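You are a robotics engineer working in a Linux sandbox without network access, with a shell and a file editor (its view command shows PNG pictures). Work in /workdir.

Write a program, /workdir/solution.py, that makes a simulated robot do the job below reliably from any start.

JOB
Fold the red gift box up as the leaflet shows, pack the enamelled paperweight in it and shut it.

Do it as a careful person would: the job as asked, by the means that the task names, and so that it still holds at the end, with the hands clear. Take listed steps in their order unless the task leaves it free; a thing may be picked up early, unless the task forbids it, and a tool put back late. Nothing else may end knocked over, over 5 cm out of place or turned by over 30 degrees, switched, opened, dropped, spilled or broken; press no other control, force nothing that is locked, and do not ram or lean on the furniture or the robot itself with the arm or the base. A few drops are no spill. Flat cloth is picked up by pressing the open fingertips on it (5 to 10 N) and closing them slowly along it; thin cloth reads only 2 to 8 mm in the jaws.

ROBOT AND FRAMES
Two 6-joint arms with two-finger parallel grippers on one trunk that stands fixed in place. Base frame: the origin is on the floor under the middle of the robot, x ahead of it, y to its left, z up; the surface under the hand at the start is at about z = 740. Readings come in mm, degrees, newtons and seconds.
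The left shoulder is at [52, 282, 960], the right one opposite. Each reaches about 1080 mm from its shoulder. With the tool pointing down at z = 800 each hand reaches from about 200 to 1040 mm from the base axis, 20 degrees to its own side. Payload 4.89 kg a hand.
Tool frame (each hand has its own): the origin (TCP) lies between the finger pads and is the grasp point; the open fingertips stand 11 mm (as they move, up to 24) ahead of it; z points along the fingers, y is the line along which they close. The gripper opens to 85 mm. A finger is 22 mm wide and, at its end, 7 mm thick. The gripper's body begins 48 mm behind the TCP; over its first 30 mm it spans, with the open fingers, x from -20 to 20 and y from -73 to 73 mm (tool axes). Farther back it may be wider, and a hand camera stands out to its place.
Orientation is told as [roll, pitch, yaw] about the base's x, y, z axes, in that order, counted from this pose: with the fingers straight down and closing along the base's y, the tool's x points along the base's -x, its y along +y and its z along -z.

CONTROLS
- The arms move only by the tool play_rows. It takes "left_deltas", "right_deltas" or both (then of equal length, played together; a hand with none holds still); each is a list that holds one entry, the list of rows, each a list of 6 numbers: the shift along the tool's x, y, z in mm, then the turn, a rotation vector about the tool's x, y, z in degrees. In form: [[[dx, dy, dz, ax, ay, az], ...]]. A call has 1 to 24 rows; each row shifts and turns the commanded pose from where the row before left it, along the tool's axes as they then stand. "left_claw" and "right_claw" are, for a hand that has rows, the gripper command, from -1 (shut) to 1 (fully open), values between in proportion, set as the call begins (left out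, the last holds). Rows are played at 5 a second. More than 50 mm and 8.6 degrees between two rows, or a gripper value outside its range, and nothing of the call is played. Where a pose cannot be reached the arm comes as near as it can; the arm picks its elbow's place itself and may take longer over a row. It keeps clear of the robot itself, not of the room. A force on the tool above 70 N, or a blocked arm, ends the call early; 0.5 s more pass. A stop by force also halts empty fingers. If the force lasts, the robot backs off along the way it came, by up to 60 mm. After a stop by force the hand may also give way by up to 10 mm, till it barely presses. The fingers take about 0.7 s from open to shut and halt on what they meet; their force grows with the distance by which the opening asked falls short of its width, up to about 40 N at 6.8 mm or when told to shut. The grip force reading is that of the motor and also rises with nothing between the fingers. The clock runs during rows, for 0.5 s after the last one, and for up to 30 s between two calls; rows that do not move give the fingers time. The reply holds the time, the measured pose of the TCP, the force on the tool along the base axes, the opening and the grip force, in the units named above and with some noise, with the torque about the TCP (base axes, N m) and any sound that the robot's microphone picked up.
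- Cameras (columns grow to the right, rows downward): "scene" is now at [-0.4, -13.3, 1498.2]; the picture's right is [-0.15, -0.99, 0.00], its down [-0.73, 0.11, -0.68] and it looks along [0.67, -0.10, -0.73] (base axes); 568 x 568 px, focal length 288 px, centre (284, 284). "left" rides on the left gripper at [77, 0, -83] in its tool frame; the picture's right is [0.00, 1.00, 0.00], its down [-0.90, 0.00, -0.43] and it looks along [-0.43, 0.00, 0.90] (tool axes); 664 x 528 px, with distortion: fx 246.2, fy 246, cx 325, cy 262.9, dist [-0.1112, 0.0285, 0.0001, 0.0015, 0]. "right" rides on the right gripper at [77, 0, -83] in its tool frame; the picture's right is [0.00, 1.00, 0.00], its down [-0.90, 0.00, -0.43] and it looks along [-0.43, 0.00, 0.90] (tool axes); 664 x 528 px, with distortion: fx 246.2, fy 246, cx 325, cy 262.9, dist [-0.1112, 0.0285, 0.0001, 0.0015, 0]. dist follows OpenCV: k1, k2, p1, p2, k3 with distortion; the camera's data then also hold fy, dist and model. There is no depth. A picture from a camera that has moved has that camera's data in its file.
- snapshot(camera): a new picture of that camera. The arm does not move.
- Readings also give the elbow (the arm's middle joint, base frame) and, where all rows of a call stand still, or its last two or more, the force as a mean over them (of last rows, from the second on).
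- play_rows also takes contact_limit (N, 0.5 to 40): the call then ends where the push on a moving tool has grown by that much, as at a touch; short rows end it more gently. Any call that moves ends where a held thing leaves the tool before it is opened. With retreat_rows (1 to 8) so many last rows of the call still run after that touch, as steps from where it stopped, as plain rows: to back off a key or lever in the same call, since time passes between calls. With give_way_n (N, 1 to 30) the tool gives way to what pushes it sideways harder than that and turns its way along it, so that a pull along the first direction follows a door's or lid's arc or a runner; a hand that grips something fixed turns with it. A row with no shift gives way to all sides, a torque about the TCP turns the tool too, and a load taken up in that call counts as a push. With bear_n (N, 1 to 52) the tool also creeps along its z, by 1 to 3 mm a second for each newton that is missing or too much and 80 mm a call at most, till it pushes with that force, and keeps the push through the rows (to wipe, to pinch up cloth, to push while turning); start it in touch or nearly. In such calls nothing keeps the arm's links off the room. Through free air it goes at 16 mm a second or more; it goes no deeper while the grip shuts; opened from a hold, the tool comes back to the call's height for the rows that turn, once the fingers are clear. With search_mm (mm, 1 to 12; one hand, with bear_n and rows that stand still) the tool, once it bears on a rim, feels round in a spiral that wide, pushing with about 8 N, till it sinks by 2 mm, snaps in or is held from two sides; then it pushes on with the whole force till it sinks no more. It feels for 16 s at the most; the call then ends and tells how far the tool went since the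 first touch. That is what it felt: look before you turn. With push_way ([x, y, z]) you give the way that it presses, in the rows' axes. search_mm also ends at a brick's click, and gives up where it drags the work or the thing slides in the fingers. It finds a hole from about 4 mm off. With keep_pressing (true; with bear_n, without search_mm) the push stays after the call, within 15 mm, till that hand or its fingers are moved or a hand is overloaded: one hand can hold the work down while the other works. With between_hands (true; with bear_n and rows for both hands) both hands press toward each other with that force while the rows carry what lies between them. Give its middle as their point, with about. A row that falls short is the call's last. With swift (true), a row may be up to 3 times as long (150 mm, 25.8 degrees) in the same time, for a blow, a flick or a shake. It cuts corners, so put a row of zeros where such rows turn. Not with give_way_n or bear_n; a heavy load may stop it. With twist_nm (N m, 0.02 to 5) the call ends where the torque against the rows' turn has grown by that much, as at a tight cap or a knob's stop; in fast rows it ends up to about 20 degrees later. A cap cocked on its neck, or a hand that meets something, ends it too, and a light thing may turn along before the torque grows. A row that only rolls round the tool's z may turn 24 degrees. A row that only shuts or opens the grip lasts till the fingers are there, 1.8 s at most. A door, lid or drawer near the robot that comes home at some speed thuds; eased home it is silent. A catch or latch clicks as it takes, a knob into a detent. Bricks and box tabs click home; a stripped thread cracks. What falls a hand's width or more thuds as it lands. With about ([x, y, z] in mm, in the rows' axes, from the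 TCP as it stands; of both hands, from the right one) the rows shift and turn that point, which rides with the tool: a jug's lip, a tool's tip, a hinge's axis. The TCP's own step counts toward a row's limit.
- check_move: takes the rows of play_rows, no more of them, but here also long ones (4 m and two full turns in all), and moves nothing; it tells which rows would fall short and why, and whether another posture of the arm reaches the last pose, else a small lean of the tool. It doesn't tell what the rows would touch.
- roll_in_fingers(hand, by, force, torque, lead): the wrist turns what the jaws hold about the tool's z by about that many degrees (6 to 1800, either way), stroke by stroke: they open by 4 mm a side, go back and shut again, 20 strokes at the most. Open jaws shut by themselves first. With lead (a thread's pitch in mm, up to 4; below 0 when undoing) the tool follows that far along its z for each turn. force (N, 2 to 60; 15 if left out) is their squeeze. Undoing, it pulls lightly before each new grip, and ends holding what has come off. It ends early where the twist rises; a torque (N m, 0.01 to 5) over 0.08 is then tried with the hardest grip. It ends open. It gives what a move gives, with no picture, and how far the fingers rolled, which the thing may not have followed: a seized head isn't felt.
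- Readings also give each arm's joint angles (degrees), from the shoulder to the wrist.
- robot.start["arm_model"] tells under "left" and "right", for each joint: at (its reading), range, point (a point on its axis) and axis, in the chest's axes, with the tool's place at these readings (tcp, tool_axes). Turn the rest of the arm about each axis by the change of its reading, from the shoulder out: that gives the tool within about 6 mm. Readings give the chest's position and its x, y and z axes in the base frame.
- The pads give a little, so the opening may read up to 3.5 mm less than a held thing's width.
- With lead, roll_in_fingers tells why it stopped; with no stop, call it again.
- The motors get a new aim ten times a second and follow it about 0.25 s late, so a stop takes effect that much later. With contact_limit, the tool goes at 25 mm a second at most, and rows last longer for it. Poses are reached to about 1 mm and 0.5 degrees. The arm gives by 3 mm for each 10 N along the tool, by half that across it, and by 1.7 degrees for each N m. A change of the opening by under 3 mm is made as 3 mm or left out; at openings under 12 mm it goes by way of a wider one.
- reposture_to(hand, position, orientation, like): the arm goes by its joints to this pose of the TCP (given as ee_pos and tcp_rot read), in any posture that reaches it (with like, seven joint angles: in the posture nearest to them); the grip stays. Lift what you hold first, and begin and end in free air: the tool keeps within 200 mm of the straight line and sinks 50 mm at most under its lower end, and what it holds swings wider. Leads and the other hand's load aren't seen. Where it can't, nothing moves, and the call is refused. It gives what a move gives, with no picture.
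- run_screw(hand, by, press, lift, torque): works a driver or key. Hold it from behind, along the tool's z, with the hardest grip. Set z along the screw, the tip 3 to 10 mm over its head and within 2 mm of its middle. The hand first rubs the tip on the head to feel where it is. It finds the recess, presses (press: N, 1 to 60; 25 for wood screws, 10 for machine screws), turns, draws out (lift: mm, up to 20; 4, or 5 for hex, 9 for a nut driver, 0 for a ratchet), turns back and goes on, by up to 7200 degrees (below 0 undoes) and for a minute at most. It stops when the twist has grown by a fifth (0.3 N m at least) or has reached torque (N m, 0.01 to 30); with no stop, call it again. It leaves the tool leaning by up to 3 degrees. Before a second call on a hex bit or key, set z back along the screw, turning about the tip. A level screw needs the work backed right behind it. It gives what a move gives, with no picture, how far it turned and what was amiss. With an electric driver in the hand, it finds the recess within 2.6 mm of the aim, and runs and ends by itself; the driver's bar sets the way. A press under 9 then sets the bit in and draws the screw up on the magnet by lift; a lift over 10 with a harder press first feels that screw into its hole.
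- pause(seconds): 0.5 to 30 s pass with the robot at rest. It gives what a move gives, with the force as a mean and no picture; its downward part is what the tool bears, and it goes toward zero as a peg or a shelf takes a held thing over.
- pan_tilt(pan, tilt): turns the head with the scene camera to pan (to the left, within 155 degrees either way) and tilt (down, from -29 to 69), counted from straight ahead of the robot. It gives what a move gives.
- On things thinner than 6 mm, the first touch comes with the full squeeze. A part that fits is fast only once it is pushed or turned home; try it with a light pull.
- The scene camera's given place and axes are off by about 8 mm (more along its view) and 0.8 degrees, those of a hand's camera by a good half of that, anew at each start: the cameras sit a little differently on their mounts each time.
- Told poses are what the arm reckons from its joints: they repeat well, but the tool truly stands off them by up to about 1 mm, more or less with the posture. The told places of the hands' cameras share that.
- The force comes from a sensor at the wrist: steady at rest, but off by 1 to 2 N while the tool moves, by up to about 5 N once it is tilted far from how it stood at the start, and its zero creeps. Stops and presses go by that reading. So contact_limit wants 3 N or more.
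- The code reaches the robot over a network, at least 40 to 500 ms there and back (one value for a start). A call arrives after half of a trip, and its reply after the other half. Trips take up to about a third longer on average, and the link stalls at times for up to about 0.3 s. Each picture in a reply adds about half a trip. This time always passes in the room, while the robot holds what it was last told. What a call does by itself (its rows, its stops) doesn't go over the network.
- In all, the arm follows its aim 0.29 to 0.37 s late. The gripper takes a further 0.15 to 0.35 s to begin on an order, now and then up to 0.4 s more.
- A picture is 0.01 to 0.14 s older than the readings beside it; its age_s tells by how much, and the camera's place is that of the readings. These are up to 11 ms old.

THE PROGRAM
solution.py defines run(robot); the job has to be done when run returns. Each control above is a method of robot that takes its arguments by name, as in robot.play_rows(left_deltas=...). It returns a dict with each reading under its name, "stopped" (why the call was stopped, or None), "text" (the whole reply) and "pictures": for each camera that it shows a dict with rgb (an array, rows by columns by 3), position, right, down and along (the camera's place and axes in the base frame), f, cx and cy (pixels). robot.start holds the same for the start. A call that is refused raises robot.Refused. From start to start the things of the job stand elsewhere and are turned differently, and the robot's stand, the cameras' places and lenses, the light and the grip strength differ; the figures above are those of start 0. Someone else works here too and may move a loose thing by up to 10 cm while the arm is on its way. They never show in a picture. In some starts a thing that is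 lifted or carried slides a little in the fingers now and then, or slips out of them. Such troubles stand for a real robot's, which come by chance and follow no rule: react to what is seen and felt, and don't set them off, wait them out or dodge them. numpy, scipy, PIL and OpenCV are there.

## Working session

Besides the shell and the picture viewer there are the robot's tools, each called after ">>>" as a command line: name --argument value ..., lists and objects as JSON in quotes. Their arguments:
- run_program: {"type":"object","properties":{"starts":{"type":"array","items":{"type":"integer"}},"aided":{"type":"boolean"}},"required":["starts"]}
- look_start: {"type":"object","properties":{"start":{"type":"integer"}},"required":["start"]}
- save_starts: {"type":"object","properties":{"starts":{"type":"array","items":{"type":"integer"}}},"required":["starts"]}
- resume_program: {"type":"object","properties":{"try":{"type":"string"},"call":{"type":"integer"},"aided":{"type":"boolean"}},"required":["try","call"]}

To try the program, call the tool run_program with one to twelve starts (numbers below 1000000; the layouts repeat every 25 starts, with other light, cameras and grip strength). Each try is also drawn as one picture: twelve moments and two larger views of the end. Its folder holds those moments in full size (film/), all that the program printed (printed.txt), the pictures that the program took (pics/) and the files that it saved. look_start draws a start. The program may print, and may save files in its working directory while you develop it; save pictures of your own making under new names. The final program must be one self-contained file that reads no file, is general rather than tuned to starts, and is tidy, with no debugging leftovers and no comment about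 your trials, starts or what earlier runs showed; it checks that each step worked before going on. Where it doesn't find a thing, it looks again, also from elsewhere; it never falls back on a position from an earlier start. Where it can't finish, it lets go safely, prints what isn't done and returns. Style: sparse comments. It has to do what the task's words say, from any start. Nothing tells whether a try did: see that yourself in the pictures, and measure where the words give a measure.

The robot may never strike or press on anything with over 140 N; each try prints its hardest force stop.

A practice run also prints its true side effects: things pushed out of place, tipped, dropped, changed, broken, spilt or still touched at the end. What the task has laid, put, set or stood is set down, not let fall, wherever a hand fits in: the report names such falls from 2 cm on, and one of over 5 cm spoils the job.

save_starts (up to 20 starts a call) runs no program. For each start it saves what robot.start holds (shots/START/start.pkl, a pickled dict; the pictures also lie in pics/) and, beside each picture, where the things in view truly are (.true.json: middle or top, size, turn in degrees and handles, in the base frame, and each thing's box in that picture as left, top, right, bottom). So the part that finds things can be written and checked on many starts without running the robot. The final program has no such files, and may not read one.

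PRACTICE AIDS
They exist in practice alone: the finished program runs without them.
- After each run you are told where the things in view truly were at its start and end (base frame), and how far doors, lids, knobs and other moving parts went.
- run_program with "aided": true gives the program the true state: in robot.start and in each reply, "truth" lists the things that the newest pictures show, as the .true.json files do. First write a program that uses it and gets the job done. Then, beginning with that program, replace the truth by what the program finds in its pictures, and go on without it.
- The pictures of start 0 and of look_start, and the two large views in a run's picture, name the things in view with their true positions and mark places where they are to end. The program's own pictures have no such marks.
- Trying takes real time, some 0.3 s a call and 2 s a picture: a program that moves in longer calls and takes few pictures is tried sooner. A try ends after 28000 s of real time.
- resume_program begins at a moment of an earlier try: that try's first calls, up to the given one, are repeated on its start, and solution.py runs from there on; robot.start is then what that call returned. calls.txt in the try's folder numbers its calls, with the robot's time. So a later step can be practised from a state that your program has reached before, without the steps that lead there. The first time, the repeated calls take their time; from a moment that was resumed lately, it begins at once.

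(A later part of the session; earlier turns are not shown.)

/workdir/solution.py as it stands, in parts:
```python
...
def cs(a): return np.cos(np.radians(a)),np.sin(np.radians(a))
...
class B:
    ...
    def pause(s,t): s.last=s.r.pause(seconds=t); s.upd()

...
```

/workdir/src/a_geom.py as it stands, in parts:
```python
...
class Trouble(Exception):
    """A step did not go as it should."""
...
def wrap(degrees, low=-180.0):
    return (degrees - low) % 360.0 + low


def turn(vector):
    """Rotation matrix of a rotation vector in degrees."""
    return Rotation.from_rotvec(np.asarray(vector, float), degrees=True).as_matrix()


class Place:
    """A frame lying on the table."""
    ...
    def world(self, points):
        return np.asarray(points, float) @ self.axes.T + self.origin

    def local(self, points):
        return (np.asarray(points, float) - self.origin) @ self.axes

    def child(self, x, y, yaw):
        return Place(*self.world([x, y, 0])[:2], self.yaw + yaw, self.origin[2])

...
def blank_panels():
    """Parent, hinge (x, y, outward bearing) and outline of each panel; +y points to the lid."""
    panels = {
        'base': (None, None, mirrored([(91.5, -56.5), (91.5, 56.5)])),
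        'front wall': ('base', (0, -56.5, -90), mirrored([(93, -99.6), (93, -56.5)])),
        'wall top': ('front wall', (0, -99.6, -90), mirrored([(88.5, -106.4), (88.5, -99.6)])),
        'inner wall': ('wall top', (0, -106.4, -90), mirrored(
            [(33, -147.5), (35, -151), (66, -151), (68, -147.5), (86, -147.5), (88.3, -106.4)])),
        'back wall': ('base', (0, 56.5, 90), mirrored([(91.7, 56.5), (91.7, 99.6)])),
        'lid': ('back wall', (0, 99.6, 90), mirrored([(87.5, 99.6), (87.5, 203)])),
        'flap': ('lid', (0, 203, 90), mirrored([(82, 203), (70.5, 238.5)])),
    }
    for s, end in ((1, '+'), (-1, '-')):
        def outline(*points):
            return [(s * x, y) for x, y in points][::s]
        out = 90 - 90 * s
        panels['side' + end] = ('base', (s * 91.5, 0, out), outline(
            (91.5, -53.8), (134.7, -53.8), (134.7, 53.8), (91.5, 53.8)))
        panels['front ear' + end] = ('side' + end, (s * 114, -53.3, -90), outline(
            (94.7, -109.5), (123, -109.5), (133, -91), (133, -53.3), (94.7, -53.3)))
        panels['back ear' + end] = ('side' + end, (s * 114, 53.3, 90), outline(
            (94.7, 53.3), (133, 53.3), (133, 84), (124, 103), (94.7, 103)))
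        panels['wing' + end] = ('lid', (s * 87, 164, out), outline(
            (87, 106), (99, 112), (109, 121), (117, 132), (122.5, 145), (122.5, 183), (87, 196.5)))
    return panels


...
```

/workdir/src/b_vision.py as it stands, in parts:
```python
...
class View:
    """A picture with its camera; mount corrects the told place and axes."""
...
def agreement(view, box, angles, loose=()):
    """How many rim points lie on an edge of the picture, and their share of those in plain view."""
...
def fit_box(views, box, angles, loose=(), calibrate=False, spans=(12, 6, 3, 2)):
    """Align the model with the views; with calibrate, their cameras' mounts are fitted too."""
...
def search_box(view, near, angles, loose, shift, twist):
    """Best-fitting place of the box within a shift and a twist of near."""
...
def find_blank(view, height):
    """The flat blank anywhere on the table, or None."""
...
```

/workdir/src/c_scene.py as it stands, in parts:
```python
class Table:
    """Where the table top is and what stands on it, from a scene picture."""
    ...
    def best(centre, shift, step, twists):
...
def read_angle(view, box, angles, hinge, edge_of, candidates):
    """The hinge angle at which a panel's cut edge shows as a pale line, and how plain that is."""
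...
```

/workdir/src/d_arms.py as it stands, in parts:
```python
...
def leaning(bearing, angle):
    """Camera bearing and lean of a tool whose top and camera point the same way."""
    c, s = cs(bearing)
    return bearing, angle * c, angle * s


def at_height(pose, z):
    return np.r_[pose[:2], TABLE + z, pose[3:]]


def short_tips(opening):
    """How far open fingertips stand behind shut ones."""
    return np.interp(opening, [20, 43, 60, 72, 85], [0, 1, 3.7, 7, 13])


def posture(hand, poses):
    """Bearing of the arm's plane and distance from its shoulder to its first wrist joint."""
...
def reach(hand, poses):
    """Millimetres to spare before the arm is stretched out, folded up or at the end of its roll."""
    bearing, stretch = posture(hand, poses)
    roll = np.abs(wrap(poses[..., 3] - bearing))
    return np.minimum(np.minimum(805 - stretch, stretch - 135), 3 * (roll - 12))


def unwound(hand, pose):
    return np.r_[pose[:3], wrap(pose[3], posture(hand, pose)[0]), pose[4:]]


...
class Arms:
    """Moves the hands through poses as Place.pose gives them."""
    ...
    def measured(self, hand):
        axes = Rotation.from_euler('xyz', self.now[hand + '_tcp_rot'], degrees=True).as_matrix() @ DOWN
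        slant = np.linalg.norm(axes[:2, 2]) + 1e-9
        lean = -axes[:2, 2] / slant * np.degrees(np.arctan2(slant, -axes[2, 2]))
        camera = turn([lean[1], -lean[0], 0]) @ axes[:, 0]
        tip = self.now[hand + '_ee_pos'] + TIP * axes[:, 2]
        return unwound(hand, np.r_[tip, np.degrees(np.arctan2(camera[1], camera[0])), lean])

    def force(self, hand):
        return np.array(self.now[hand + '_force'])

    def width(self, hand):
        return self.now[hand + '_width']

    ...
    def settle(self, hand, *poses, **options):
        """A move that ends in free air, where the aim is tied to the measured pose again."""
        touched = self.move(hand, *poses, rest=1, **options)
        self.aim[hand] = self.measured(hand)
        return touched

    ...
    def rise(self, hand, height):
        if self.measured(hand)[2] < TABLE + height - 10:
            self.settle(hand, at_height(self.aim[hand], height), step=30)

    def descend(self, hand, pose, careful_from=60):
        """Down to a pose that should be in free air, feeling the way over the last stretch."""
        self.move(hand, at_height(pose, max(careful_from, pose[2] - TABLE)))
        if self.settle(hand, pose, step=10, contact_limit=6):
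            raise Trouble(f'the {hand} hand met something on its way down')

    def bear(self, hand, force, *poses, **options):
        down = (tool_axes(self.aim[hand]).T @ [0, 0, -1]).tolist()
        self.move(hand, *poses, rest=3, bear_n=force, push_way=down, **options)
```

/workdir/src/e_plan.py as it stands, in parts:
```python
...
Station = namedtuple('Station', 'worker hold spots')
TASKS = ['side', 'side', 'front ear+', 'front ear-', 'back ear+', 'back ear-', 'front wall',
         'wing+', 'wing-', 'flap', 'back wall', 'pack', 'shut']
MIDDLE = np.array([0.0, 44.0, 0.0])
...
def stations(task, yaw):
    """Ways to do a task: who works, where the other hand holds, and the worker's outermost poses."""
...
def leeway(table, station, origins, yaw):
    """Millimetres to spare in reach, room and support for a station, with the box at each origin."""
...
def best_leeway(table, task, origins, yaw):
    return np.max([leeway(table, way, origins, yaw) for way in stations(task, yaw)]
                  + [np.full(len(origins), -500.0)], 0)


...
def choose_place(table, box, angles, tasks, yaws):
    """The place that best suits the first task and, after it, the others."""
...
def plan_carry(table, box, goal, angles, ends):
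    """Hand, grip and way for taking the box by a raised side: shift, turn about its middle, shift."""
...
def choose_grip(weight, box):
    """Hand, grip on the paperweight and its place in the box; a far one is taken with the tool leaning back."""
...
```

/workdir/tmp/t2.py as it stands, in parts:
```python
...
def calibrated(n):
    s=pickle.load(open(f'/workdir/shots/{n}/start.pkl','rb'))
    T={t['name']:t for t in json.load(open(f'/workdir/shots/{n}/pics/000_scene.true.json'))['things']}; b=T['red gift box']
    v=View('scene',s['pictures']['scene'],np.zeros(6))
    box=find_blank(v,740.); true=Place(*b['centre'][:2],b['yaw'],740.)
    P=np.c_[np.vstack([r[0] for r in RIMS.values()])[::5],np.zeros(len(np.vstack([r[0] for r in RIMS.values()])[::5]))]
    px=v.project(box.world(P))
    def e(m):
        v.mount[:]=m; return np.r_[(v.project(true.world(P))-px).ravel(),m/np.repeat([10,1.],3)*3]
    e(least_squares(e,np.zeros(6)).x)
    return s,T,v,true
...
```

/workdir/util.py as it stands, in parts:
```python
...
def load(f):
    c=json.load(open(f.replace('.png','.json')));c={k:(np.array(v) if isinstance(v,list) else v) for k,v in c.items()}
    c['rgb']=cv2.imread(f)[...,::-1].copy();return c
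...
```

```bash
cd /workdir && python3 - <<'E'
s=open('src/e_plan.py').read()
s=s.replace("""TASKS = ['side', 'side', 'front ear+', 'front ear-', 'back ear+', 'back ear-', 'front wall',
         'wing+', 'wing-', 'flap', 'back wall', 'pack', 'shut']""","""AFTER_SIDES = ['front ear+', 'front ear-', 'back ear+', 'back ear-', 'front wall',
               'wing+', 'wing-', 'flap', 'back wall', 'pack', 'shut']""")
open('src/e_plan.py','w').write(s)
s=open('src/c_scene.py').read()
s+='''

def match_angle(view, box, angles, hinge, candidates):
    """The hinge angle at which the box's silhouette fits best."""
    scores = np.array([np.prod(agreement(view, box, {**angles, hinge: angle})) for angle in candidates])
    return candidates[np.convolve(scores, [1, 2, 1], 'same').argmax()]
'''
open('src/c_scene.py','w').write(s)
E
cat > src/f_job.py <<'E'


# ---------------------------------------------------------------- the job

Crease = namedtuple('Crease', 'length radius push over dwell least aim')
CREASES = {'side': Crease(43.3, 34, 15, 156, 10, 78, 88),
           'wing': Crease(35.5, 28, 15, 160, 3, 85, 92),
           # The flap is left underbent: its spring against the front wall keeps the lid shut.
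           'flap': Crease(35.5, 28, 22, 103, 5, 46, 57)}
ROLL = ('front wall', 'wall top', 'inner wall')
COVER = ('back wall', 'lid', 'flap', 'wing+', 'wing-')


class Job:
    def __init__(self, robot):
        self.robot, self.arms = robot, Arms(robot)
        self.mounts = {name: np.zeros(6) for name in MOUNT_ERROR}
        self.box = self.table = self.pin = None
        self.angles, self.loose, self.done = {}, set(), []
        self.floor = {hand: 0.0 for hand in SIGN}
        self.height = HOVER

    def agenda(self):
        sides = ['side-', 'side+'] if not self.box or abs(wrap(self.box.yaw)) < 90 else ['side+', 'side-']
        return [task for task in ['find'] + sides + AFTER_SIDES if task not in self.done]

    def do(self, task):
        kind = task.rstrip('+-')
        if kind == 'find':
            self.find()
        else:
            self.make_room()
            {'side': self.crease, 'wing': self.crease, 'flap': self.crease, 'front ear': self.fold_ear,
             'back ear': self.fold_ear, 'front wall': self.roll_front, 'back wall': self.raise_back,
             'pack': self.pack, 'shut': self.shut}[kind](task)
        self.done.append(task)

    # ---- looking

    def view(self, camera):
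        return View(camera, self.robot.snapshot(camera=camera)['pictures'][camera], self.mounts[camera])

    def outlooks(self):
        """Views of the table, each from somewhere else."""
        self.park()
        yield self.view('scene')
        pan, tilt = self.robot.start['head pan, tilt']
        for aside in (25, -25):
            self.robot.pan_tilt(pan=pan + aside, tilt=tilt)
            view = self.view('scene')
            self.robot.pan_tilt(pan=pan, tilt=tilt)
            yield view
        for hand, k in SIGN.items():
            self.arms.settle(hand, np.array([600, 100 * k, TABLE + 320, 180, -10, 0]), opening=85)
            view = self.view(hand)
            self.park()
            yield view

    def fits(self, view, box):
        hits, share = agreement(view, box, self.angles, self.loose)
        return hits >= 15 and share > 0.65

    def locate(self, view, shift=128, twist=40):
        box = fit_box([view], self.box, self.angles, self.loose)
        if not self.fits(view, box):
            box = search_box(view, self.box, self.angles, self.loose, shift, twist)
        return box if self.fits(view, box) else None

    def look(self, hand, tolerance=20):
        """Correct the box's place with a hand's camera."""
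        view = self.view(hand)
        expected, seen = self.box, self.locate(view)
        if not seen:
            raise Trouble('the box is not seen where it should be')
        self.box = seen
        if seen.gap(expected) > tolerance:
            raise Trouble('the box has moved')
        return view

    def survey(self):
        for view in self.outlooks():
            seen = self.locate(view) or self.locate(view, 200, 180)
            if seen:
                self.box = seen
                self.table = Table(view if view.name == 'scene' else self.view('scene'), seen)
                return
        raise Trouble('the box is not to be seen')

    def find(self):
        """Find the blank, and use its known outline to calibrate all three cameras."""
        for mount in self.mounts.values():
            mount[:] = 0
        self.box = next(filter(None, (find_blank(view, TABLE) for view in self.outlooks())), None)
        if not self.box:
            raise Trouble('the blank is not to be seen')
        scene, views = self.view('scene'), []
        rough = fit_box([scene], self.box, {})
        for hand, k in SIGN.items():
            for offset in [(-10, 0, 160, 180, 0, 0), (-30, 30 * k, 130, *leaning(90 * k, 12)), (-50, -20 * k, 190, -90 * k, 0, 0)]:
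                pose = np.r_[self.box.world(MIDDLE), 0, 0, 0] + offset
                while posture(hand, pose)[1] > 780:
                    pose[:2] += 0.02 * (SHOULDER[:2] * [1, k] - pose[:2])
                self.arms.settle(hand, pose, opening=85)
                views.append(self.view(hand))
                self.box = search_box(views[-1], self.box, {}, (), 64, 5)
            self.park()
        scene.mount[:3] = scene.axes @ (self.box.world(MIDDLE) - rough.world(MIDDLE))
        self.box = fit_box(views + [scene], self.box, {}, calibrate=True, spans=(16, 10, 6, 3, 2))
        if min(agreement(view, self.box, {})[1] for view in views + [scene]) < 0.85:
            raise Trouble('the views of the blank disagree')
        self.table = Table(scene, self.box)

    # ---- getting about

    def let_go(self):
        self.pin = None
        for hand in sorted(SIGN, key=lambda hand: -self.arms.measured(hand)[2]):
            if 1.5 < self.arms.width(hand) < 8:
                self.arms.grip(hand, 30)
            self.arms.rise(hand, self.height)

    def park(self):
        self.let_go()
        for hand, k in SIGN.items():
            spot = np.array([430, 400 * k, TABLE + 290, 180 - 60 * k, 0, 0])
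            if np.linalg.norm(self.arms.aim[hand][:3] - spot[:3]) > 20:
                clear = at_height(self.arms.aim[hand], self.arms.aim[hand][2] - TABLE + 25)
                self.arms.settle(hand, clear, at_height(spot, max(clear[2] - TABLE, 290)), spot)

    def step_aside(self, hand):
        x, y, _ = self.box.world(MIDDLE)
        k = SIGN[hand]
        if k * (self.arms.aim[hand][1] - y) < 270:
            self.arms.settle(hand, np.array([x - 50, y + 290 * k, TABLE + self.height + 20, 180 - 60 * k, 0, 0]))

    def hover(self, hand, spot, opening=0):
        self.arms.rise(hand, self.height)
        self.arms.settle(hand, at_height(self.box.pose(*spot), self.height), opening=opening)
        return self.look(hand)

    def hold(self, hand, spot, force):
        """Pin the card with shut fingertips; the push stays while the other hand works."""
        self.hover(hand, spot)
        pose = self.box.pose(*spot)
        self.arms.descend(hand, pose + [0, 0, 16, 0, 0, 0])
        before = self.arms.force(hand)
        self.arms.move(hand, pose + [0, 0, 9, 0, 0, 0], step=4)
        self.arms.bear(hand, force, keep_pressing=True)
        strain = (self.arms.force(hand) - before)[:2]
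        self.arms.bear(hand, force, self.arms.aim[hand] + np.r_[0.25 * strain, 0, 0, 0, 0], keep_pressing=True)
        if (self.arms.force(hand) - before)[2] < force / 2 or abs(self.arms.measured(hand)[2] - pose[2] - 6) > 7:
            raise Trouble('the holding hand found no firm card')

    def take_station(self, task, force=40):
        """Set one hand to hold the box and the other over its work."""
        station = max(stations(task, self.box.yaw),
                      key=lambda way: leeway(self.table, way, self.box.origin[None, :2], self.box.yaw)[0])
        if self.pin is None or not np.allclose(self.pin, station.hold, atol=3):
            self.let_go()
            self.step_aside(station.worker)
            self.hold(OTHER[station.worker], station.hold, force)
            self.pin = station.hold
        self.hover(station.worker, station.spots[0])
        return station

    # ---- moving the box to where both hands reach it

    def make_room(self):
        tasks = self.agenda()

        def spare(place):
            return best_leeway(self.table, tasks[0], place.origin[None, :2], place.yaw)[0]

        for _ in range(5):
            if spare(self.box) >= 5:
                return
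            ends = [end for end in ENDS if self.angles.get('side' + end, 0) > 70]
            if ends:
                goal = choose_place(self.table, self.box, self.angles, tasks, range(-20, 21, 5))
            else:
                goal = choose_place(self.table, self.box, self.angles, tasks[:1], [self.box.yaw])
            if spare(goal) < spare(self.box) + 5:
                break
            self.let_go()
            if ends:
                self.carry(goal, ends)
            else:
                self.slide(goal)
        if spare(self.box) < -15:
            raise Trouble('there is no room to work')

    def slide(self, goal):
        """Draw the flat blank toward a place with a fingertip; it follows only part of the way."""
        shift = self.box.local(goal.origin)
        way = shift / np.linalg.norm(shift)
        start = MIDDLE + 25 * way
        finish = start + min(np.linalg.norm(shift) / 0.6, 90) * way
        hand, tool = max(((hand, leaning(180 - 50 * k - self.box.yaw, lean)) for hand, k in SIGN.items() for lean in (0, 25)),
                         key=lambda option: min(reach(option[0], self.box.pose(*p, *option[1])) for p in (start, finish)))
        self.step_aside(OTHER[hand])
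        self.hold(hand, (*start, *tool), 12)
        self.arms.bear(hand, 12, self.arms.aim[hand] + np.r_[self.box.axes @ (finish - start), 0, 0, 0], step=8)
        self.arms.rise(hand, self.height)
        self.box = self.box.child(*0.6 * (finish - start)[:2], 0)
        self.look(hand, tolerance=np.inf)

    def carry(self, goal, ends):
        hand, grip, way = plan_carry(self.table, self.box, goal, self.angles, ends)
        self.step_aside(OTHER[hand])
        self.hover(hand, grip, opening=30)
        self.arms.descend(hand, self.box.pose(*grip))
        self.arms.grip(hand, 0)
        if not 1.5 < self.arms.width(hand) < 8:
            self.arms.grip(hand, 30)
            raise Trouble('the fingers missed the side wall')
        try:
            blocked = self.arms.move(hand, *(place.pose(*grip) + [0, 0, 1.5, 0, 0, 0] for place in [self.box] + way),
                                     step=15, carrying=True, contact_limit=12)
        finally:
            x, y, _, azimuth, _, _ = self.arms.measured(hand)
            self.box = Place(x, y, wrap(azimuth - grip[3]), TABLE).child(-grip[0], 0, 0)
            self.arms.grip(hand, 30)
        if blocked:
            raise Trouble('the box met something')
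        self.arms.rise(hand, self.height)
        self.look(hand, tolerance=60)

    # ---- folding

    def lift_edge(self, hand, at, length, push, top):
        """Press a fingertip against a flat panel's cut edge and lift the panel by friction.

        at(u, z) is the pose with the finger's face u out from the hinge and its end z above the table."""
        arms = self.arms
        outward = at(1, 0)[:3] - at(0, 0)[:3]

        def height():
            return arms.measured(hand)[2] - TABLE

        arms.descend(hand, at(length + 6, 10))
        free = arms.force(hand)
        arms.move(hand, at(length + 6, -2), step=4, rest=2)
        if (arms.force(hand) - free)[2] > 2.5:
            self.floor[hand] = height()
        skim = self.floor[hand] + 1.0
        u, z, pressure = length + 2, skim + 0.3, 0.0
        arms.move(hand, at(length + 6, z), at(u, z), step=3, rest=1)
        while pressure < push - 1.5:
            if u < length - 14:
                raise Trouble('the fingertip found no edge')
            z += np.clip(skim - height(), -0.7, 0.7)
            u -= np.clip(0.3 * (push - pressure), 0.5, 2)
            arms.move(hand, at(u, z), rest=1)
            pressure = (arms.force(hand) - free) @ outward
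        hinge = u + 0.3 * pressure - length
        arms.move(hand, *(at(hinge + (length - 0.3 * push) * c + 1.2 * s, z + (length - 0.4 * push) * s + 1.2 * (1 - c))
                          for c, s in map(cs, np.arange(3.5, top + 0.1, 3.5))))
        lifted = np.linalg.norm(arms.force(hand) - free) > 4
        c, s = cs(top)
        arms.move(hand, at(length * c + 8, length * s + 8), at(length + 7, length * s + 8))
        if not lifted:
            raise Trouble('the edge slipped off the fingertip')

    def see_angle(self, hand, *names):
        """Look down on panels that were just bent and note their angles."""
        self.arms.rise(hand, self.height)
        self.loose.update(names)
        view = self.look(hand)
        for name in names:
            self.angles[name], _ = read_angle(view, self.box, self.angles, name, name, np.arange(0, 140, 1.5))
        self.loose.difference_update(names)

    def crease(self, name):
        """Bend a side, a wing or the flap far over, so that it springs back to where it belongs."""
        crease = CREASES[name.rstrip('+-')]
        station = self.take_station(name)
        hand, length, (x, y, outward) = station.worker, crease.length, PANELS[name][1]
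        hinge = self.box.child(x, y, outward)

        def at(u, z):
            return hinge.pose(u + 11, 0, z, station.spots[0][3] - outward)

        def against(angle):
            c, s = cs(angle)
            if angle <= 90:
                return at((length - 1) * c + s, max(1.4 + (length - 1) * (s - 1) + crease.radius, 2))
            return at(crease.radius * c + 1.35 * s, 1.4 + crease.radius * s - 1.35 * c)

        angle, over = self.angles.get(name, 0), crease.over
        self.loose.add(name)
        if angle < 12:
            self.lift_edge(hand, at, length, crease.push, 50)
            self.angles[name] = 20
        elif angle > 35:
            over = min(over + 0.7 * (crease.aim - angle), 166)
        self.arms.move(hand, at(length + 7, 40), at(length + 7, 4))
        self.arms.move(hand, *map(against, np.arange(over, 13, -7.5)[::-1]), rest=2)
        self.arms.pause(crease.dwell)
        self.arms.move(hand, *map(against, np.arange(over, min(over / 2, 75) - 10, -15)))
        self.angles[name] = crease.aim
        self.see_angle(hand, name)
        if self.angles[name] < crease.least:
            raise Trouble(f'it stands at only {self.angles[name]:.0f} degrees')

    def fold_ear(self, name):
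        hand = self.take_station(name).worker
        s, k, side = ENDS[name[-1]], SIGN[hand], 'side' + name[-1]

        def against(angle, dx=0, dy=0):
            c, n = cs(angle)
            x = (100 if angle < 80 else 94) - 40 * n + 1.35 * c + 11 * np.clip(4 * c, -1, 1)
            y = 53.3 + 40 * c + 1.35 * n + 13 * np.clip(4 * n, -1, 1)
            return self.box.pose(s * (x + dx), k * (y + dy), 7, 180)

        self.arms.descend(hand, against(-48))
        self.loose.add(name)
        self.arms.move(hand, *map(against, [*range(-30, 155, 15), 160]), rest=2)
        self.arms.pause(4)
        self.arms.move(hand, against(160, -14, 4), against(160, -26, 12), against(160, -30, 12), step=15)
        self.angles[name] = 90
        self.see_angle(hand, side, name)
        if self.angles[name] < 72:
            raise Trouble(f'it stands at only {self.angles[name]:.0f} degrees')
        if hand == LEFT and self.angles[side] < 86:
            outside = self.box.pose(s * 120, 0, 25, 180)
            self.arms.move(hand, at_height(outside, self.height))
            self.arms.descend(hand, outside)
            self.arms.move(hand, self.box.pose(s * 102.5, 0, 25, 180), step=10, rest=8)
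            self.arms.move(hand, outside, step=10)
            self.see_angle(hand, side)

    def roll_front(self, task):
        """Raise the front wall, roll it over the ears and press its tabs home."""
        arms, hand = self.arms, self.take_station(task).worker

        def face(y, z):
            return self.box.pose(0, y - 11, z, -90)

        def inner_tip(y, z):
            c, s = cs(25)
            return self.box.pose(0, y - 21 * c, z - 21 * s - 1, 180, 0, -25)

        def outer_tip(y, opening, lean=0):
            c, s = cs(lean)
            return self.box.pose(0, y + opening / 2 * c, 12 + opening / 2 * s - short_tips(opening), 180, 0, -lean)

        self.loose.update(ROLL)
        if 'front wall' not in self.angles:
            self.lift_edge(hand, lambda u, z: face(-92.5 - u, z), 55, 13, 46)
            arms.move(hand, face(-154.5, 4), rest=1)
            arms.move(hand, *(face(*p) for p in [(-144, 3), (-141, 12), (-130, 29), (-116, 46), (-98.5, 60), (-82.5, 67),
                                                 (-62, 71), (-45, 72), (-33, 69), (-25, 60), (-22, 49)]), step=6, rest=4)
            arms.move(hand, face(-34, 75), face(-69, 76), face(-114, 70), step=20)
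            self.angles.update(zip(ROLL, (42, 41, 2)))
        arms.clicks = 0
        arms.settle(hand, inner_tip(-125, 66), opening=42)
        arms.move(hand, *(inner_tip(*p) for p in [(-95, 66), (-75, 70), (-52, 72), (-36, 66), (-22, 51), (-17, 40), (-17, 28)]),
                  step=6, rest=2)
        for opening, lean in [(38, 10), (32, 0), (25, 0), (18, 0), (13, 0), (7, 0)]:
            arms.move(hand, outer_tip(-58 + max(9.5 - opening, 0) / 2, opening, lean), step=5, opening=opening, rest=2)
        arms.move(hand, outer_tip(-68, 30), opening=30, rest=3)
        arms.rise(hand, 70)
        for x in (0, 50, -50):
            arms.settle(hand, self.box.pose(x, -52, 62, 180), opening=0)
            arms.move(hand, self.box.pose(x, -52, 48, 180), self.box.pose(x, -52, 39, 180), step=3, rest=3)
            arms.rise(hand, 62)
            if arms.clicks >= 2:
                break
        else:
            raise Trouble('the tabs did not click home')
        self.angles.update(zip(ROLL, (90, 88, 92)))
        self.angles.update({kind + end: 90 for kind in ('side', 'front ear') for end in ENDS})
        self.loose.difference_update(ROLL)
        arms.rise(hand, self.height)
        self.look(hand)

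    def raise_back(self, task):
        """Lift the cover by its flap, then push it forward to crease the back wall."""
        arms, hand = self.arms, self.take_station(task).worker

        def flap(wall, lid, slope):
            y, z = [56.5, 1.35] + np.array([cs(wall), cs(wall + lid), cs(slope)]).T @ [43.1, 103.4, 16.5]
            return self.box.pose(0, y, z, 180, 0, 90 - slope)

        def face(y, z):
            return self.box.pose(0, y + 11, z, 90)

        self.loose.update(COVER)
        if self.angles.get('back wall', 0) < 12:
            arms.move(hand, flap(0, 0, 75) + np.r_[self.box.axes @ [0, 8, 40], 0, 0, 0], opening=36, rest=1)
            arms.descend(hand, flap(0, 0, 75), careful_from=55)
            arms.grip(hand, 0)
            if not 1.5 < arms.width(hand) < 8:
                arms.grip(hand, 36)
                raise Trouble('the fingers missed the flap')
            self.height, self.angles['back wall'] = 180, 25
            arms.move(hand, *(flap(*p) for p in [(0, 12, 83), (0, 25, 90), (15, 25, 98), (30, 25, 105), (45, 25, 110),
                                                 (60, 25, 115)]), step=8, rest=2, carrying=True)
            arms.move(hand, flap(50, 25, 115), flap(40, 22, 112), flap(32, 18, 108), step=15, rest=1)
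            arms.grip(hand, 50)
            arms.rise(hand, 180)
        arms.move(hand, face(235, 175), face(215, 120), face(215, 60), opening=0)
        arms.move(hand, *(face(*p) for p in [(175, 62), (158, 85), (126, 108), (95, 120), (60, 122), (42, 122)]), step=12)
        arms.pause(5)
        arms.move(hand, face(70, 122), face(130, 105), face(170, 80), face(205, 90), step=25)
        self.angles.update({'back wall': 45, 'lid': 8})
        view = self.hover(hand, (-30, 235, 0, 180))
        self.angles['back wall'] = match_angle(view, self.box, self.angles, 'back wall', np.arange(0, 80, 2))
        if self.angles['back wall'] < 35:
            raise Trouble('the cover sank back')

    # ---- packing

    def pack(self, task):
        arms = self.arms
        weight = next(filter(None, (find_weight(view, Place(650, 0, 0, TABLE), 520) for view in self.outlooks())), None)
        if not weight:
            raise Trouble('the paperweight is not to be seen')
        hand, grip, flip = choose_grip(weight, self.box)
        weight = self.pick(hand, weight, grip)
        try:
            self.bring(hand, weight, grip, flip)
        except Trouble:
            if arms.width(hand) > 30:
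                arms.move(hand, at_height(arms.aim[hand], 60), at_height(weight.pose(*grip), 60), step=20)
                self.set_down(hand, weight.pose(*grip))
            raise
        self.set_down(hand, self.box.child(0, 1, flip).pose(*grip) + [0, 0, CARD, 0, 0, 0])
        view = self.hover(hand, (0, -20, 0, 180), opening=85)
        seen = find_weight(view, Place(*self.box.origin[:2], self.box.yaw, TABLE + CARD), 60)
        if not seen or (np.abs(self.box.local(seen.world([[65, 0, 0], [-65, 0, 0]])))[:, :2] > [78, 17]).any():
            raise Trouble('the paperweight does not lie in the middle of the box')

    def pick(self, hand, weight, grip):
        """Home in on the paperweight and grip it across its middle; returns where it lay."""
        arms = self.arms
        for height, shift in ((self.height, 130), (60, 130), (45, 24)):
            if (np.abs(self.box.local(weight.origin)[:2]) < [91, 56]).all():
                weight = Place(*weight.origin[:2], weight.yaw, TABLE + CARD)
            arms.settle(hand, at_height(weight.pose(*grip), height + 11 * (grip[2] > 5)), opening=75)
            seen = find_weight(self.view(hand), weight, shift)
            if not seen:
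                raise Trouble('the paperweight is not seen where it should be')
            seen = Place(*seen.origin[:2], weight.yaw + wrap(2 * (seen.yaw - weight.yaw)) / 2, weight.origin[2])
            if seen.gap(weight) > 40:
                raise Trouble('the paperweight has moved')
            weight = seen
        arms.move(hand, at_height(weight.pose(*grip), 45), opening=64, rest=1)
        arms.descend(hand, weight.pose(*grip), careful_from=45)
        arms.grip(hand, 0)
        if not 37 < arms.width(hand) < 46:
            arms.grip(hand, 75)
            raise Trouble('the fingers missed the paperweight')
        return weight

    def bring(self, hand, weight, grip, flip):
        """Carry the paperweight low to the box and over its wall."""
        goal = self.box.child(0, 1, flip).pose(*grip)
        start, goal = unwound(hand, weight.pose(*grip)), unwound(hand, goal)
        x, y, _ = self.box.local(weight.origin)
        bend = np.r_[self.box.world([x, min(y, 0), 0]), goal[3:]] if y > 0 else (start + goal) / 2
        poses = []
        for pose in np.r_[np.linspace(start, bend, 10), np.linspace(bend, goal, 10)[1:]]:
            near = (np.abs(self.box.local(pose[:3])[:2]) < [190, 155]).all() or self.box.local(pose[:3])[1] > 0
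            poses.append(at_height(pose, grip[2] + (54 if near else 14)))
        self.arms.settle(hand, *poses, step=15, carrying=True)
        for _ in range(3):
            before = self.box
            self.look(hand, tolerance=np.inf)
            self.arms.settle(hand, at_height(self.box.child(0, 1, flip).pose(*grip), grip[2] + 54), step=15, carrying=True)
            if self.box.gap(before) < 15:
                break
        if self.arms.width(hand) < 30:
            raise Trouble('the paperweight slipped out')

    def set_down(self, hand, pose):
        self.arms.move(hand, pose - [0, 0, 3, 0, 0, 0], step=5, contact_limit=4, carrying=True)
        self.arms.grip(hand, 60)
        self.arms.rise(hand, 110)

    # ---- shutting

    def shut(self, task):
        """The left hand swings the cover over, the right tucks the flap in and presses the lid down."""
        arms = self.arms
        self.take_station(task, force=25)
        lean_c, lean_s = cs(35)

        def finger(y, z):
            short = short_tips(60)
            return self.box.pose(0, y + 33.5 * lean_c - short * lean_s, z - 33.5 * lean_s - short * lean_c, 180, 0, 35)

        def on_lid(wall, lid, out, clear=0):
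            (c, s), (c2, s2) = cs(wall), cs(wall + lid)
            off = clear + 1.35 + 3.5 * abs(cs(145 - wall - lid)[1])
            return finger(56.5 + 43.1 * c + out * c2 + off * s2, 1.35 + 43.1 * s + out * s2 - off * c2)

        def ajar(angle):
            c, s = cs(angle)
            return finger(6.5, 44.45 + 50 * s / c + (1.35 + 3.5 * abs(cs(angle - 35)[1])) / c)

        def face(y, z):
            return self.box.pose(0, y - 10.9, z - 1.5, -90, 0, -8)

        def press(z):
            return self.box.pose(0, -36, z, -90, 0, -8)

        wall = min(self.angles['back wall'], 45)
        arms.settle(LEFT, on_lid(wall, 8, 120, 50), on_lid(wall, 8, 88, 20), opening=60)
        arms.move(LEFT, *(on_lid(*p) for p in [(wall, 8, 88), (60, 13, 88), (75, 15, 88), (88, 17, 88), (90, 30, 80),
                                               (90, 43, 62)]), step=10, rest=1)
        arms.move(LEFT, ajar(38), step=8, rest=1)
        self.pin = None
        arms.settle(RIGHT, self.box.pose(0, -70, 62, *leaning(-90, 30)), face(-85, 66), step=15)
        arms.move(LEFT, ajar(26), step=6, rest=1)
        arms.move(RIGHT, *(face(*p) for p in [(-70, 66), (-66, 63), (-62, 58), (-56, 54), (-50, 52), (-44, 51)]), step=4, rest=1)
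        arms.move(LEFT, ajar(22), ajar(18), ajar(14), step=2, rest=1)
        arms.move(RIGHT, face(-56, 54), face(-62, 90), step=10)
        arms.move(LEFT, ajar(10), ajar(6), step=2, rest=1)
        arms.settle(RIGHT, press(90), press(64))
        arms.move(RIGHT, press(48), step=2, rest=3)
        arms.move(RIGHT, press(56), self.box.pose(0, -60, 120, -90, 0, -8), step=15)
        arms.move(LEFT, ajar(6) + np.r_[self.box.axes @ [0, 8, 8], 0, 0, 0], step=5)
        arms.move(LEFT, ajar(6) + np.r_[self.box.axes @ [0, 60, 90], 0, 0, 0])
        self.step_aside(LEFT)
        self.angles.update({name: 90 for name in PANELS})
        self.height = HOVER
        view = self.hover(RIGHT, (-70, -10, 0, 180), opening=85)
        self.angles['lid'] = match_angle(view, self.box, self.angles, 'lid', np.arange(0, 101, 2))
        if self.angles['lid'] < 84:
            raise Trouble('the lid stands open')


def run(robot):
    job = Job(robot)
    failures = []
    while job.agenda():
        task = job.agenda()[0]
        try:
            if failures[-1:] == [task] and task != 'find':
                job.survey()
            job.do(task)
        except (Trouble, robot.Refused) as trouble:
            print(f'{task}: {trouble}')
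            failures.append(task)
            if failures.count(task) > 4:
                print('Not done:', ', '.join(job.agenda()))
                break
    try:
        job.park()
    except (Trouble, robot.Refused) as trouble:
        print(f'The hands could not be parked: {trouble}')
E
cat > dev.py <<'E'


# ======== development overlay ========
import pickle, os, time, traceback
np.set_printoptions(precision=1, suppress=True, linewidth=220)
RESUME = None
STOP_AFTER = None
VERBOSE = ()
_T = {}
_SH = {'left side':'side-','right side':'side+','left front ear':'front ear-','right front ear':'front ear+','left back ear':'back ear-','right back ear':'back ear+','left lid wing':'wing-','right lid wing':'wing+','lid flap':'flap'}
def _short(n): return ''.join(w[0] for w in n.rstrip('+-').split())+(n[-1] if n[-1] in '+-' else '') if n!='flap' else 'fl'
def _truth(r):
    t=r.get('truth')
    if t:
        t=t['things'] if isinstance(t,dict) else t
        for x in t:
            n=x['name'].replace('red gift box ',''); _T[_SH.get(n,n)]=x
        _T['fresh']={_SH.get(x['name'].replace('red gift box ',''),x['name'].replace('red gift box ','')) for x in t}
def _angs(): return ' '.join(f"{_short(n)}={_T[n]['now']:.0f}" for n in PANELS if n in _T and abs(_T[n].get('now',0))>.6)
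def _true_box():
    b=_T.get('red gift box')
    if not b: return None
    P=[(0,0)];Q=[b['centre'][:2]]
    for n in ('side-','side+','front wall','back wall'):
        if n in _T['fresh']: P.append(PANELS[n][1][:2]);Q.append(_T[n]['pivot'][:2])
    P=np.array(P,float);Q=np.array(Q,float); a=[np.radians(b['yaw'])]
    if len(P)>2:
        H=(P-P.mean(0)).T@(Q-Q.mean(0)); a.append(np.arctan2(H[0,1]-H[1,0],H[0,0]+H[1,1]))
    yaw=np.degrees(np.angle(np.exp(1j*np.array(a)).sum()))
    return Place(*(Q-P@turn([0,0,yaw])[:2,:2].T).mean(0),yaw,TABLE)
def _err(box):
    t=_true_box()
    return '' if t is None else f"err{t.local(box.origin)[:2]}{wrap(box.yaw-t.yaw):.1f}"
class _Robot:
    def __init__(s,r): s._r=r; s.start=r.start; s.Refused=r.Refused; s.n=0; s.pics=0; s.clock=0; s.top=0
    def __getattr__(s,k):
        f=getattr(s._r,k)
        def g(**a):
            r=f(**a); _truth(r); s.n+=1; s.clock=r.get('clock',s.clock)
            if r.get('stopped') and 'as was asked' not in r['stopped']: print('   STOP',r['stopped'][:110])
            for l in r['text'].splitlines():
                if l.startswith('heard'): print('  ',l,f'[{s.clock:.0f}]')
            return r
        return g
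_look,_do,_move,_find,_see,_survey=Job.look,Job.do,Arms.move,Job.find,Job.see_angle,Job.survey
_J=[None]; _LK=[]
def _save(job,view,tag):
    d=dict(job.__dict__); keep={k:d[k] for k in('mounts','box','angles','loose')}
    keep['box']=(*job.box.origin[:2],job.box.yaw); keep['camera']=view.name; keep['truth']={k:v for k,v in _T.items()}
    keep['position']=view.position; keep['tag']=tag
    pickle.dump(keep,open(f'look_{job.robot.n:03d}.pkl','wb'))
def look(self,hand,**k):
    b=self.box; v0=self.view; got=[]
    self.view=lambda c:(got.append(v0(c)),got[-1])[1]
    try: return _look(self,hand,**k)
    finally:
        del self.view
        h,s=agreement(got[0],self.box,self.angles,self.loose)
        _LK.append(f"{hand[0]}{self.robot.n}:{h}/{s:.2f} d{self.box.gap(b):.0f} {_err(self.box)}"); _save(self,got[0],self.agenda()[0])
def do(self,task):
    _J[0]=self; _LK.clear(); t0=self.robot.clock
    st={k:v for k,v in self.__dict__.items() if k not in('robot','arms','box','table')}
    st['box']=self.box and (*self.box.origin[:2],self.box.yaw); st['table']=self.table and self.table.__dict__; st['aim']=self.arms.aim
    pickle.dump(st,open(f"state_{task.replace(' ','_')}_{t0:.0f}.pkl",'wb'))
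    try: _do(self,task)
    finally:
        est=' '.join(f'{_short(n)}={a:.0f}' for n,a in self.angles.items() if n in (task,'side'+task[-1]) or (task=='shut' and n=='lid'))
        print(f"* {task} [{t0:.1f}-{self.robot.clock:.0f}] box{self.box.origin[:2].round() if self.box else ''}{self.box.yaw if self.box else 0:.0f} est {est} | true {_angs()}")
        if _LK: print('    ',' ; '.join(_LK))
    if task==STOP_AFTER: raise SystemExit
def move(self,hand,*p,**k):
    try: return _move(self,hand,*p,**k)
    finally:
        j=_J[0]
        if j and j.box and j.agenda() and j.agenda()[0].rstrip('+-') in VERBOSE and self.measured(hand)[2]<TABLE+125:
            print(f"      {hand[0]} {j.box.local(self.measured(hand)[:3])} F{self.force(hand)@j.box.axes} w{self.width(hand):.0f}",_angs() if VERBOSE[-1]=='*' else '')
def find(self):
    _find(self); print('   calib',{k:v.round(1).tolist() for k,v in self.mounts.items()},_err(self.box),'edge',round(self.table.edge))
def survey(self):
    _survey(self); print('   survey',self.box.origin[:2].round(),round(self.box.yaw),_err(self.box))
Job.look,Job.do,Arms.move,Job.find,Job.survey=look,do,move,find,survey
for _n in('carry','slide'):
    def _w(f,n):
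        def g(self,goal,*a):
            print(f'   {n} {self.box.origin[:2].round()}{self.box.yaw:.0f} -> {goal.origin[:2]}{goal.yaw:.0f}',end=' ')
            try: f(self,goal,*a)
            finally: print(f'got {self.box.origin[:2].round()}{self.box.yaw:.0f}')
        return g
    setattr(Job,_n,_w(getattr(Job,_n),_n))
_fw=find_weight
def find_weight(view,near,shift):
    p=_fw(view,near,shift); w=_T.get('enamelled paperweight')
    print('   weight',view.name,p and p.origin[:2].round(),(p.origin[:2]-w['centre'][:2],round(wrap(2*(p.yaw-w['yaw']))/2)) if p and w else '')
    return p
_init,_run=Job.__init__,run
def init(self,robot):
    _init(self,robot)
    if RESUME:
        st=pickle.load(open(RESUME,'rb')); self.arms.aim=st.pop('aim')
        st['box']=Place(*st['box'],TABLE); t=Table.__new__(Table); t.__dict__.update(st['table']); st['table']=t
        self.__dict__.update(st); robot.clock=robot.start['clock']
Job.__init__=init
def run(robot):
    try: _run(_Robot(robot))
    except SystemExit: pass
E
cat > build.sh <<'E'
#!/bin/bash
# build.sh final | build.sh dev ['extra python lines']
cd /workdir; cat src/[a-f]_*.py > solution.py
if [ "$1" = dev ]; then cat dev.py >> solution.py; echo "$2" >> solution.py; fi
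python3 -c "import ast;ast.parse(open('solution.py').read())" && python3 -m pyflakes solution.py 2>/dev/null | head
E
chmod +x build.sh; ./build.sh dev "VERBOSE=('front wall','shut','*')"
```

```text
(no output)
```

>>> run_program --starts '[4]' --aided true

```text
start 4: the program ran to its end; ended at 602 s after 254 calls; force stops 0; side effects: none; picture: runs/037_start4/film.png
truly, at the start (base frame, mm): red gift box middle [720.0, 64.0, 741.0], turned -113.0 degrees; enamelled paperweight middle [793.0, -244.0, 751.0], turned -22.0 degrees; red gift box inside top [722.0, 63.0, 743.0], turned -113.0 degrees; red gift box left front ear middle [690.0, 199.0, 741.0], turned to -0.0 degrees (shut 90.0, open 0.0); red gift box inner wall middle [602.0, 113.0, 741.0], turned to 0.0 degrees (shut 90.0, open 0.0); red gift box wall top middle [625.0, 104.0, 741.0], turned to -0.0 degrees (shut 90.0, open 0.0); red gift box front wall middle [648.0, 94.0, 741.0], turned to -0.0 degrees (shut 90.0, open 0.0); red gift box left side middle [764.0, 168.0, 741.0], turned to 0.0 degrees (shut 90.0, open 0.0); red gift box left back ear middle [835.0, 138.0, 741.0], turned to 0.0 degrees (shut 90.0, open 0.0); red gift box right front ear middle [602.0, -9.0, 741.0], turned to -0.0 degrees (shut 90.0, open 0.0); red gift box back wall middle [792.0, 33.0, 741.0], turned to -0.0 degrees (shut 90.0, open 0.0); red gift box right side middle [676.0, -41.0, 741.0], turned to 0.0 degrees (shut 90.0, open 0.0); red gift box right back ear middle [748.0, -70.0, 741.0], turned to 0.0 degrees (shut 90.0, open 0.0); red gift box right lid wing middle [822.0, -90.0, 741.0], turned to 0.0 degrees (shut 90.0, open 0.0); red gift box left lid wing middle [902.0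, 99.0, 741.0], turned to 0.0 degrees (shut 90.0, open 0.0); red gift box lid middle [860.0, 5.0, 741.0], turned to -0.0 degrees (shut 90.0, open 0.0)
truly, at the end (base frame, mm): red gift box middle [692.0, 42.0, 741.0], turned 0.0 degrees; enamelled paperweight middle [793.0, -244.0, 751.0], turned -22.0 degrees; red gift box inside top [692.0, 43.0, 743.0], turned 0.0 degrees; red gift box left lid wing middle [590.0, 196.0, 742.0], turned to 0.4 degrees (shut 90.0, open 0.0); red gift box lid flap middle [693.0, 262.0, 742.0], turned to 0.1 degrees (shut 90.0, open 0.0)
truly, parts that move: red gift box left front ear turns from 90 (shut) to 0 (open) degrees: -0 at the start, -33 to 160.4 on the way, 92.7 at the end; red gift box inner wall turns from 90 (shut) to 0 (open) degrees: 0 at the start, -0.7 to 93.9 on the way, 52.6 at the end; red gift box wall top turns from 90 (shut) to 0 (open) degrees: -0 at the start, -0.4 to 98.4 on the way, 57.2 at the end; red gift box front wall turns from 90 (shut) to 0 (open) degrees: -0 at the start, -1 to 90.7 on the way, 49.6 at the end; red gift box left side turns from 90 (shut) to 0 (open) degrees: 0 at the start, 0 to 147.7 on the way, 88.3 at the end; red gift box left back ear turns from 90 (shut) to 0 (open) degrees: 0 at the start, -33 to 158.4 on the way, 92.4 at the end; red gift box right front ear turns from 90 (shut) to 0 (open) degrees: -0 at the start, -43.9 to 156.8 on the way, 91.5 at the end; red gift box back wall turns from 90 (shut) to 0 (open) degrees: -0 at the start, -1.2 to 0.4 on the way, -0 at the end
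92
      l [-0.3 28.3  8.9] F[ 1.5  1.2 -0.8] w0 fw=50 wt=57 iw=53 s+=90 fe+=92 be+=94 s-=88 fe-=93 be-=92
      l [-0.1 28.1  7.1] F[-9.   2.7 34.1] w0 fw=50 wt=57 iw=53 s+=90 fe+=92 be+=94 s-=88 fe-=93 be-=92
      l [ 0.  28.1  7.1] F[-4.3  1.4 39.9] w0 fw=50 wt=57 iw=53 s+=90 fe+=92 be+=94 s-=88 fe-=93 be-=92
* front wall [514.3-533] box[681.  27.]11 est fw=42 | true fw=50 wt=57 iw=53 s+=90 fe+=92 be+=94 s-=88 fe-=93 be-=92
     l218:95/0.98 d1 err[-0.5  0.5]0.4 ; r225:17/0.94 d38 err[-10.1 -13.7]11.1
front wall: the box has moved
      l [ 15.3  39.5 110.6] F[ 1.1  1.5 -1.3] w0 fw=50 wt=57 iw=53 s+=90 fe+=92 be+=94 s-=88 fe-=93 be-=92
   survey [691.  42.] 0 err[0.2 1.2]0.4
      l [-0.2 27.8 60.6] F[ 1.5  1.3 -0.8] w0 fw=50 wt=57 iw=53 s+=90 fe+=92 be+=94 s-=88 fe-=93 be-=92
      l [-0.1 27.4 16.6] F[ 1.   1.1 -1. ] w0 fw=50 wt=57 iw=53 s+=90 fe+=92 be+=94 s-=88 fe-=93 be-=92
      l [ 0.1 27.4  9.1] F[ 1.1  1.5 -1.1] w0 fw=50 wt=57 iw=53 s+=90 fe+=92 be+=94 s-=88 fe-=93 be-=92
      l [ 0.1 27.5  7.3] F[-8.7  2.6 33.8] w0 fw=50 wt=57 iw=53 s+=90 fe+=92 be+=94 s-=88 fe-=93 be-=92
      l [ 0.3 27.4  7.2] F[-4.4  1.4 39.6] w0 fw=50 wt=57 iw=53 s+=90 fe+=92 be+=94 s-=88 fe-=93 be-=92
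* front wall [543.9-562] box[693.  27.]-7 est fw=42 | true fw=50 wt=57 iw=53 s+=90 fe+=92 be+=94 s-=88 fe-=93 be-=92
     l231:96/0.98 d1 err[-1.   0.3]0.3 ; r238:18/0.78 d30 err[  1.5 -14.7]-6.9
front wall: the box has moved
      l [ -9.5  41.5 111. ] F[ 0.8  2.1 -1.5] w0 fw=50 wt=57 iw=53 s+=90 fe+=92 be+=94 s-=88 fe-=93 be-=92
   survey [692.  43.] 0 err[-0.5  1.5]0.3
      l [ 0.8 28.5 60.4] F[ 1.   1.3 -0.7] w0 fw=50 wt=57 iw=53 s+=90 fe+=92 be+=94 s-=88 fe-=93 be-=92
      l [ 0.3 28.9 16.5] F[ 1.2  1.3 -1.1] w0 fw=50 wt=57 iw=53 s+=90 fe+=92 be+=94 s-=88 fe-=93 be-=92
      l [-0.3 27.7  9. ] F[ 1.2  1.3 -0.8] w0 fw=50 wt=57 iw=53 s+=90 fe+=92 be+=94 s-=88 fe-=93 be-=92
      l [ 0.2 27.7  7.3] F[-8.4  2.8 34.2] w0 fw=50 wt=57 iw=53 s+=90 fe+=92 be+=94 s-=88 fe-=93 be-=92
      l [ 0.2 27.7  7.2] F[-4.4  1.4 39.8] w0 fw=50 wt=57 iw=53 s+=90 fe+=92 be+=94 s-=88 fe-=93 be-=92
* front wall [573.3-591] box[693.  31.]-7 est fw=42 | true fw=50 wt=57 iw=53 s+=90 fe+=92 be+=94 s-=88 fe-=93 be-=92
     l244:93/0.98 d1 err[-1.   0.4]0.3 ; r251:17/0.71 d26 err[  1.8 -10.9]-6.7
front wall: the box has moved
Not done: front wall, wing+, wing-, flap, back wall, pack, shut
      l [ -8.3  36.7 111.1] F[ 0.9  1.7 -2.2] w0 fw=50 wt=57 iw=53 s+=90 fe+=92 be+=94 s-=88 fe-=93 be-=92
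```

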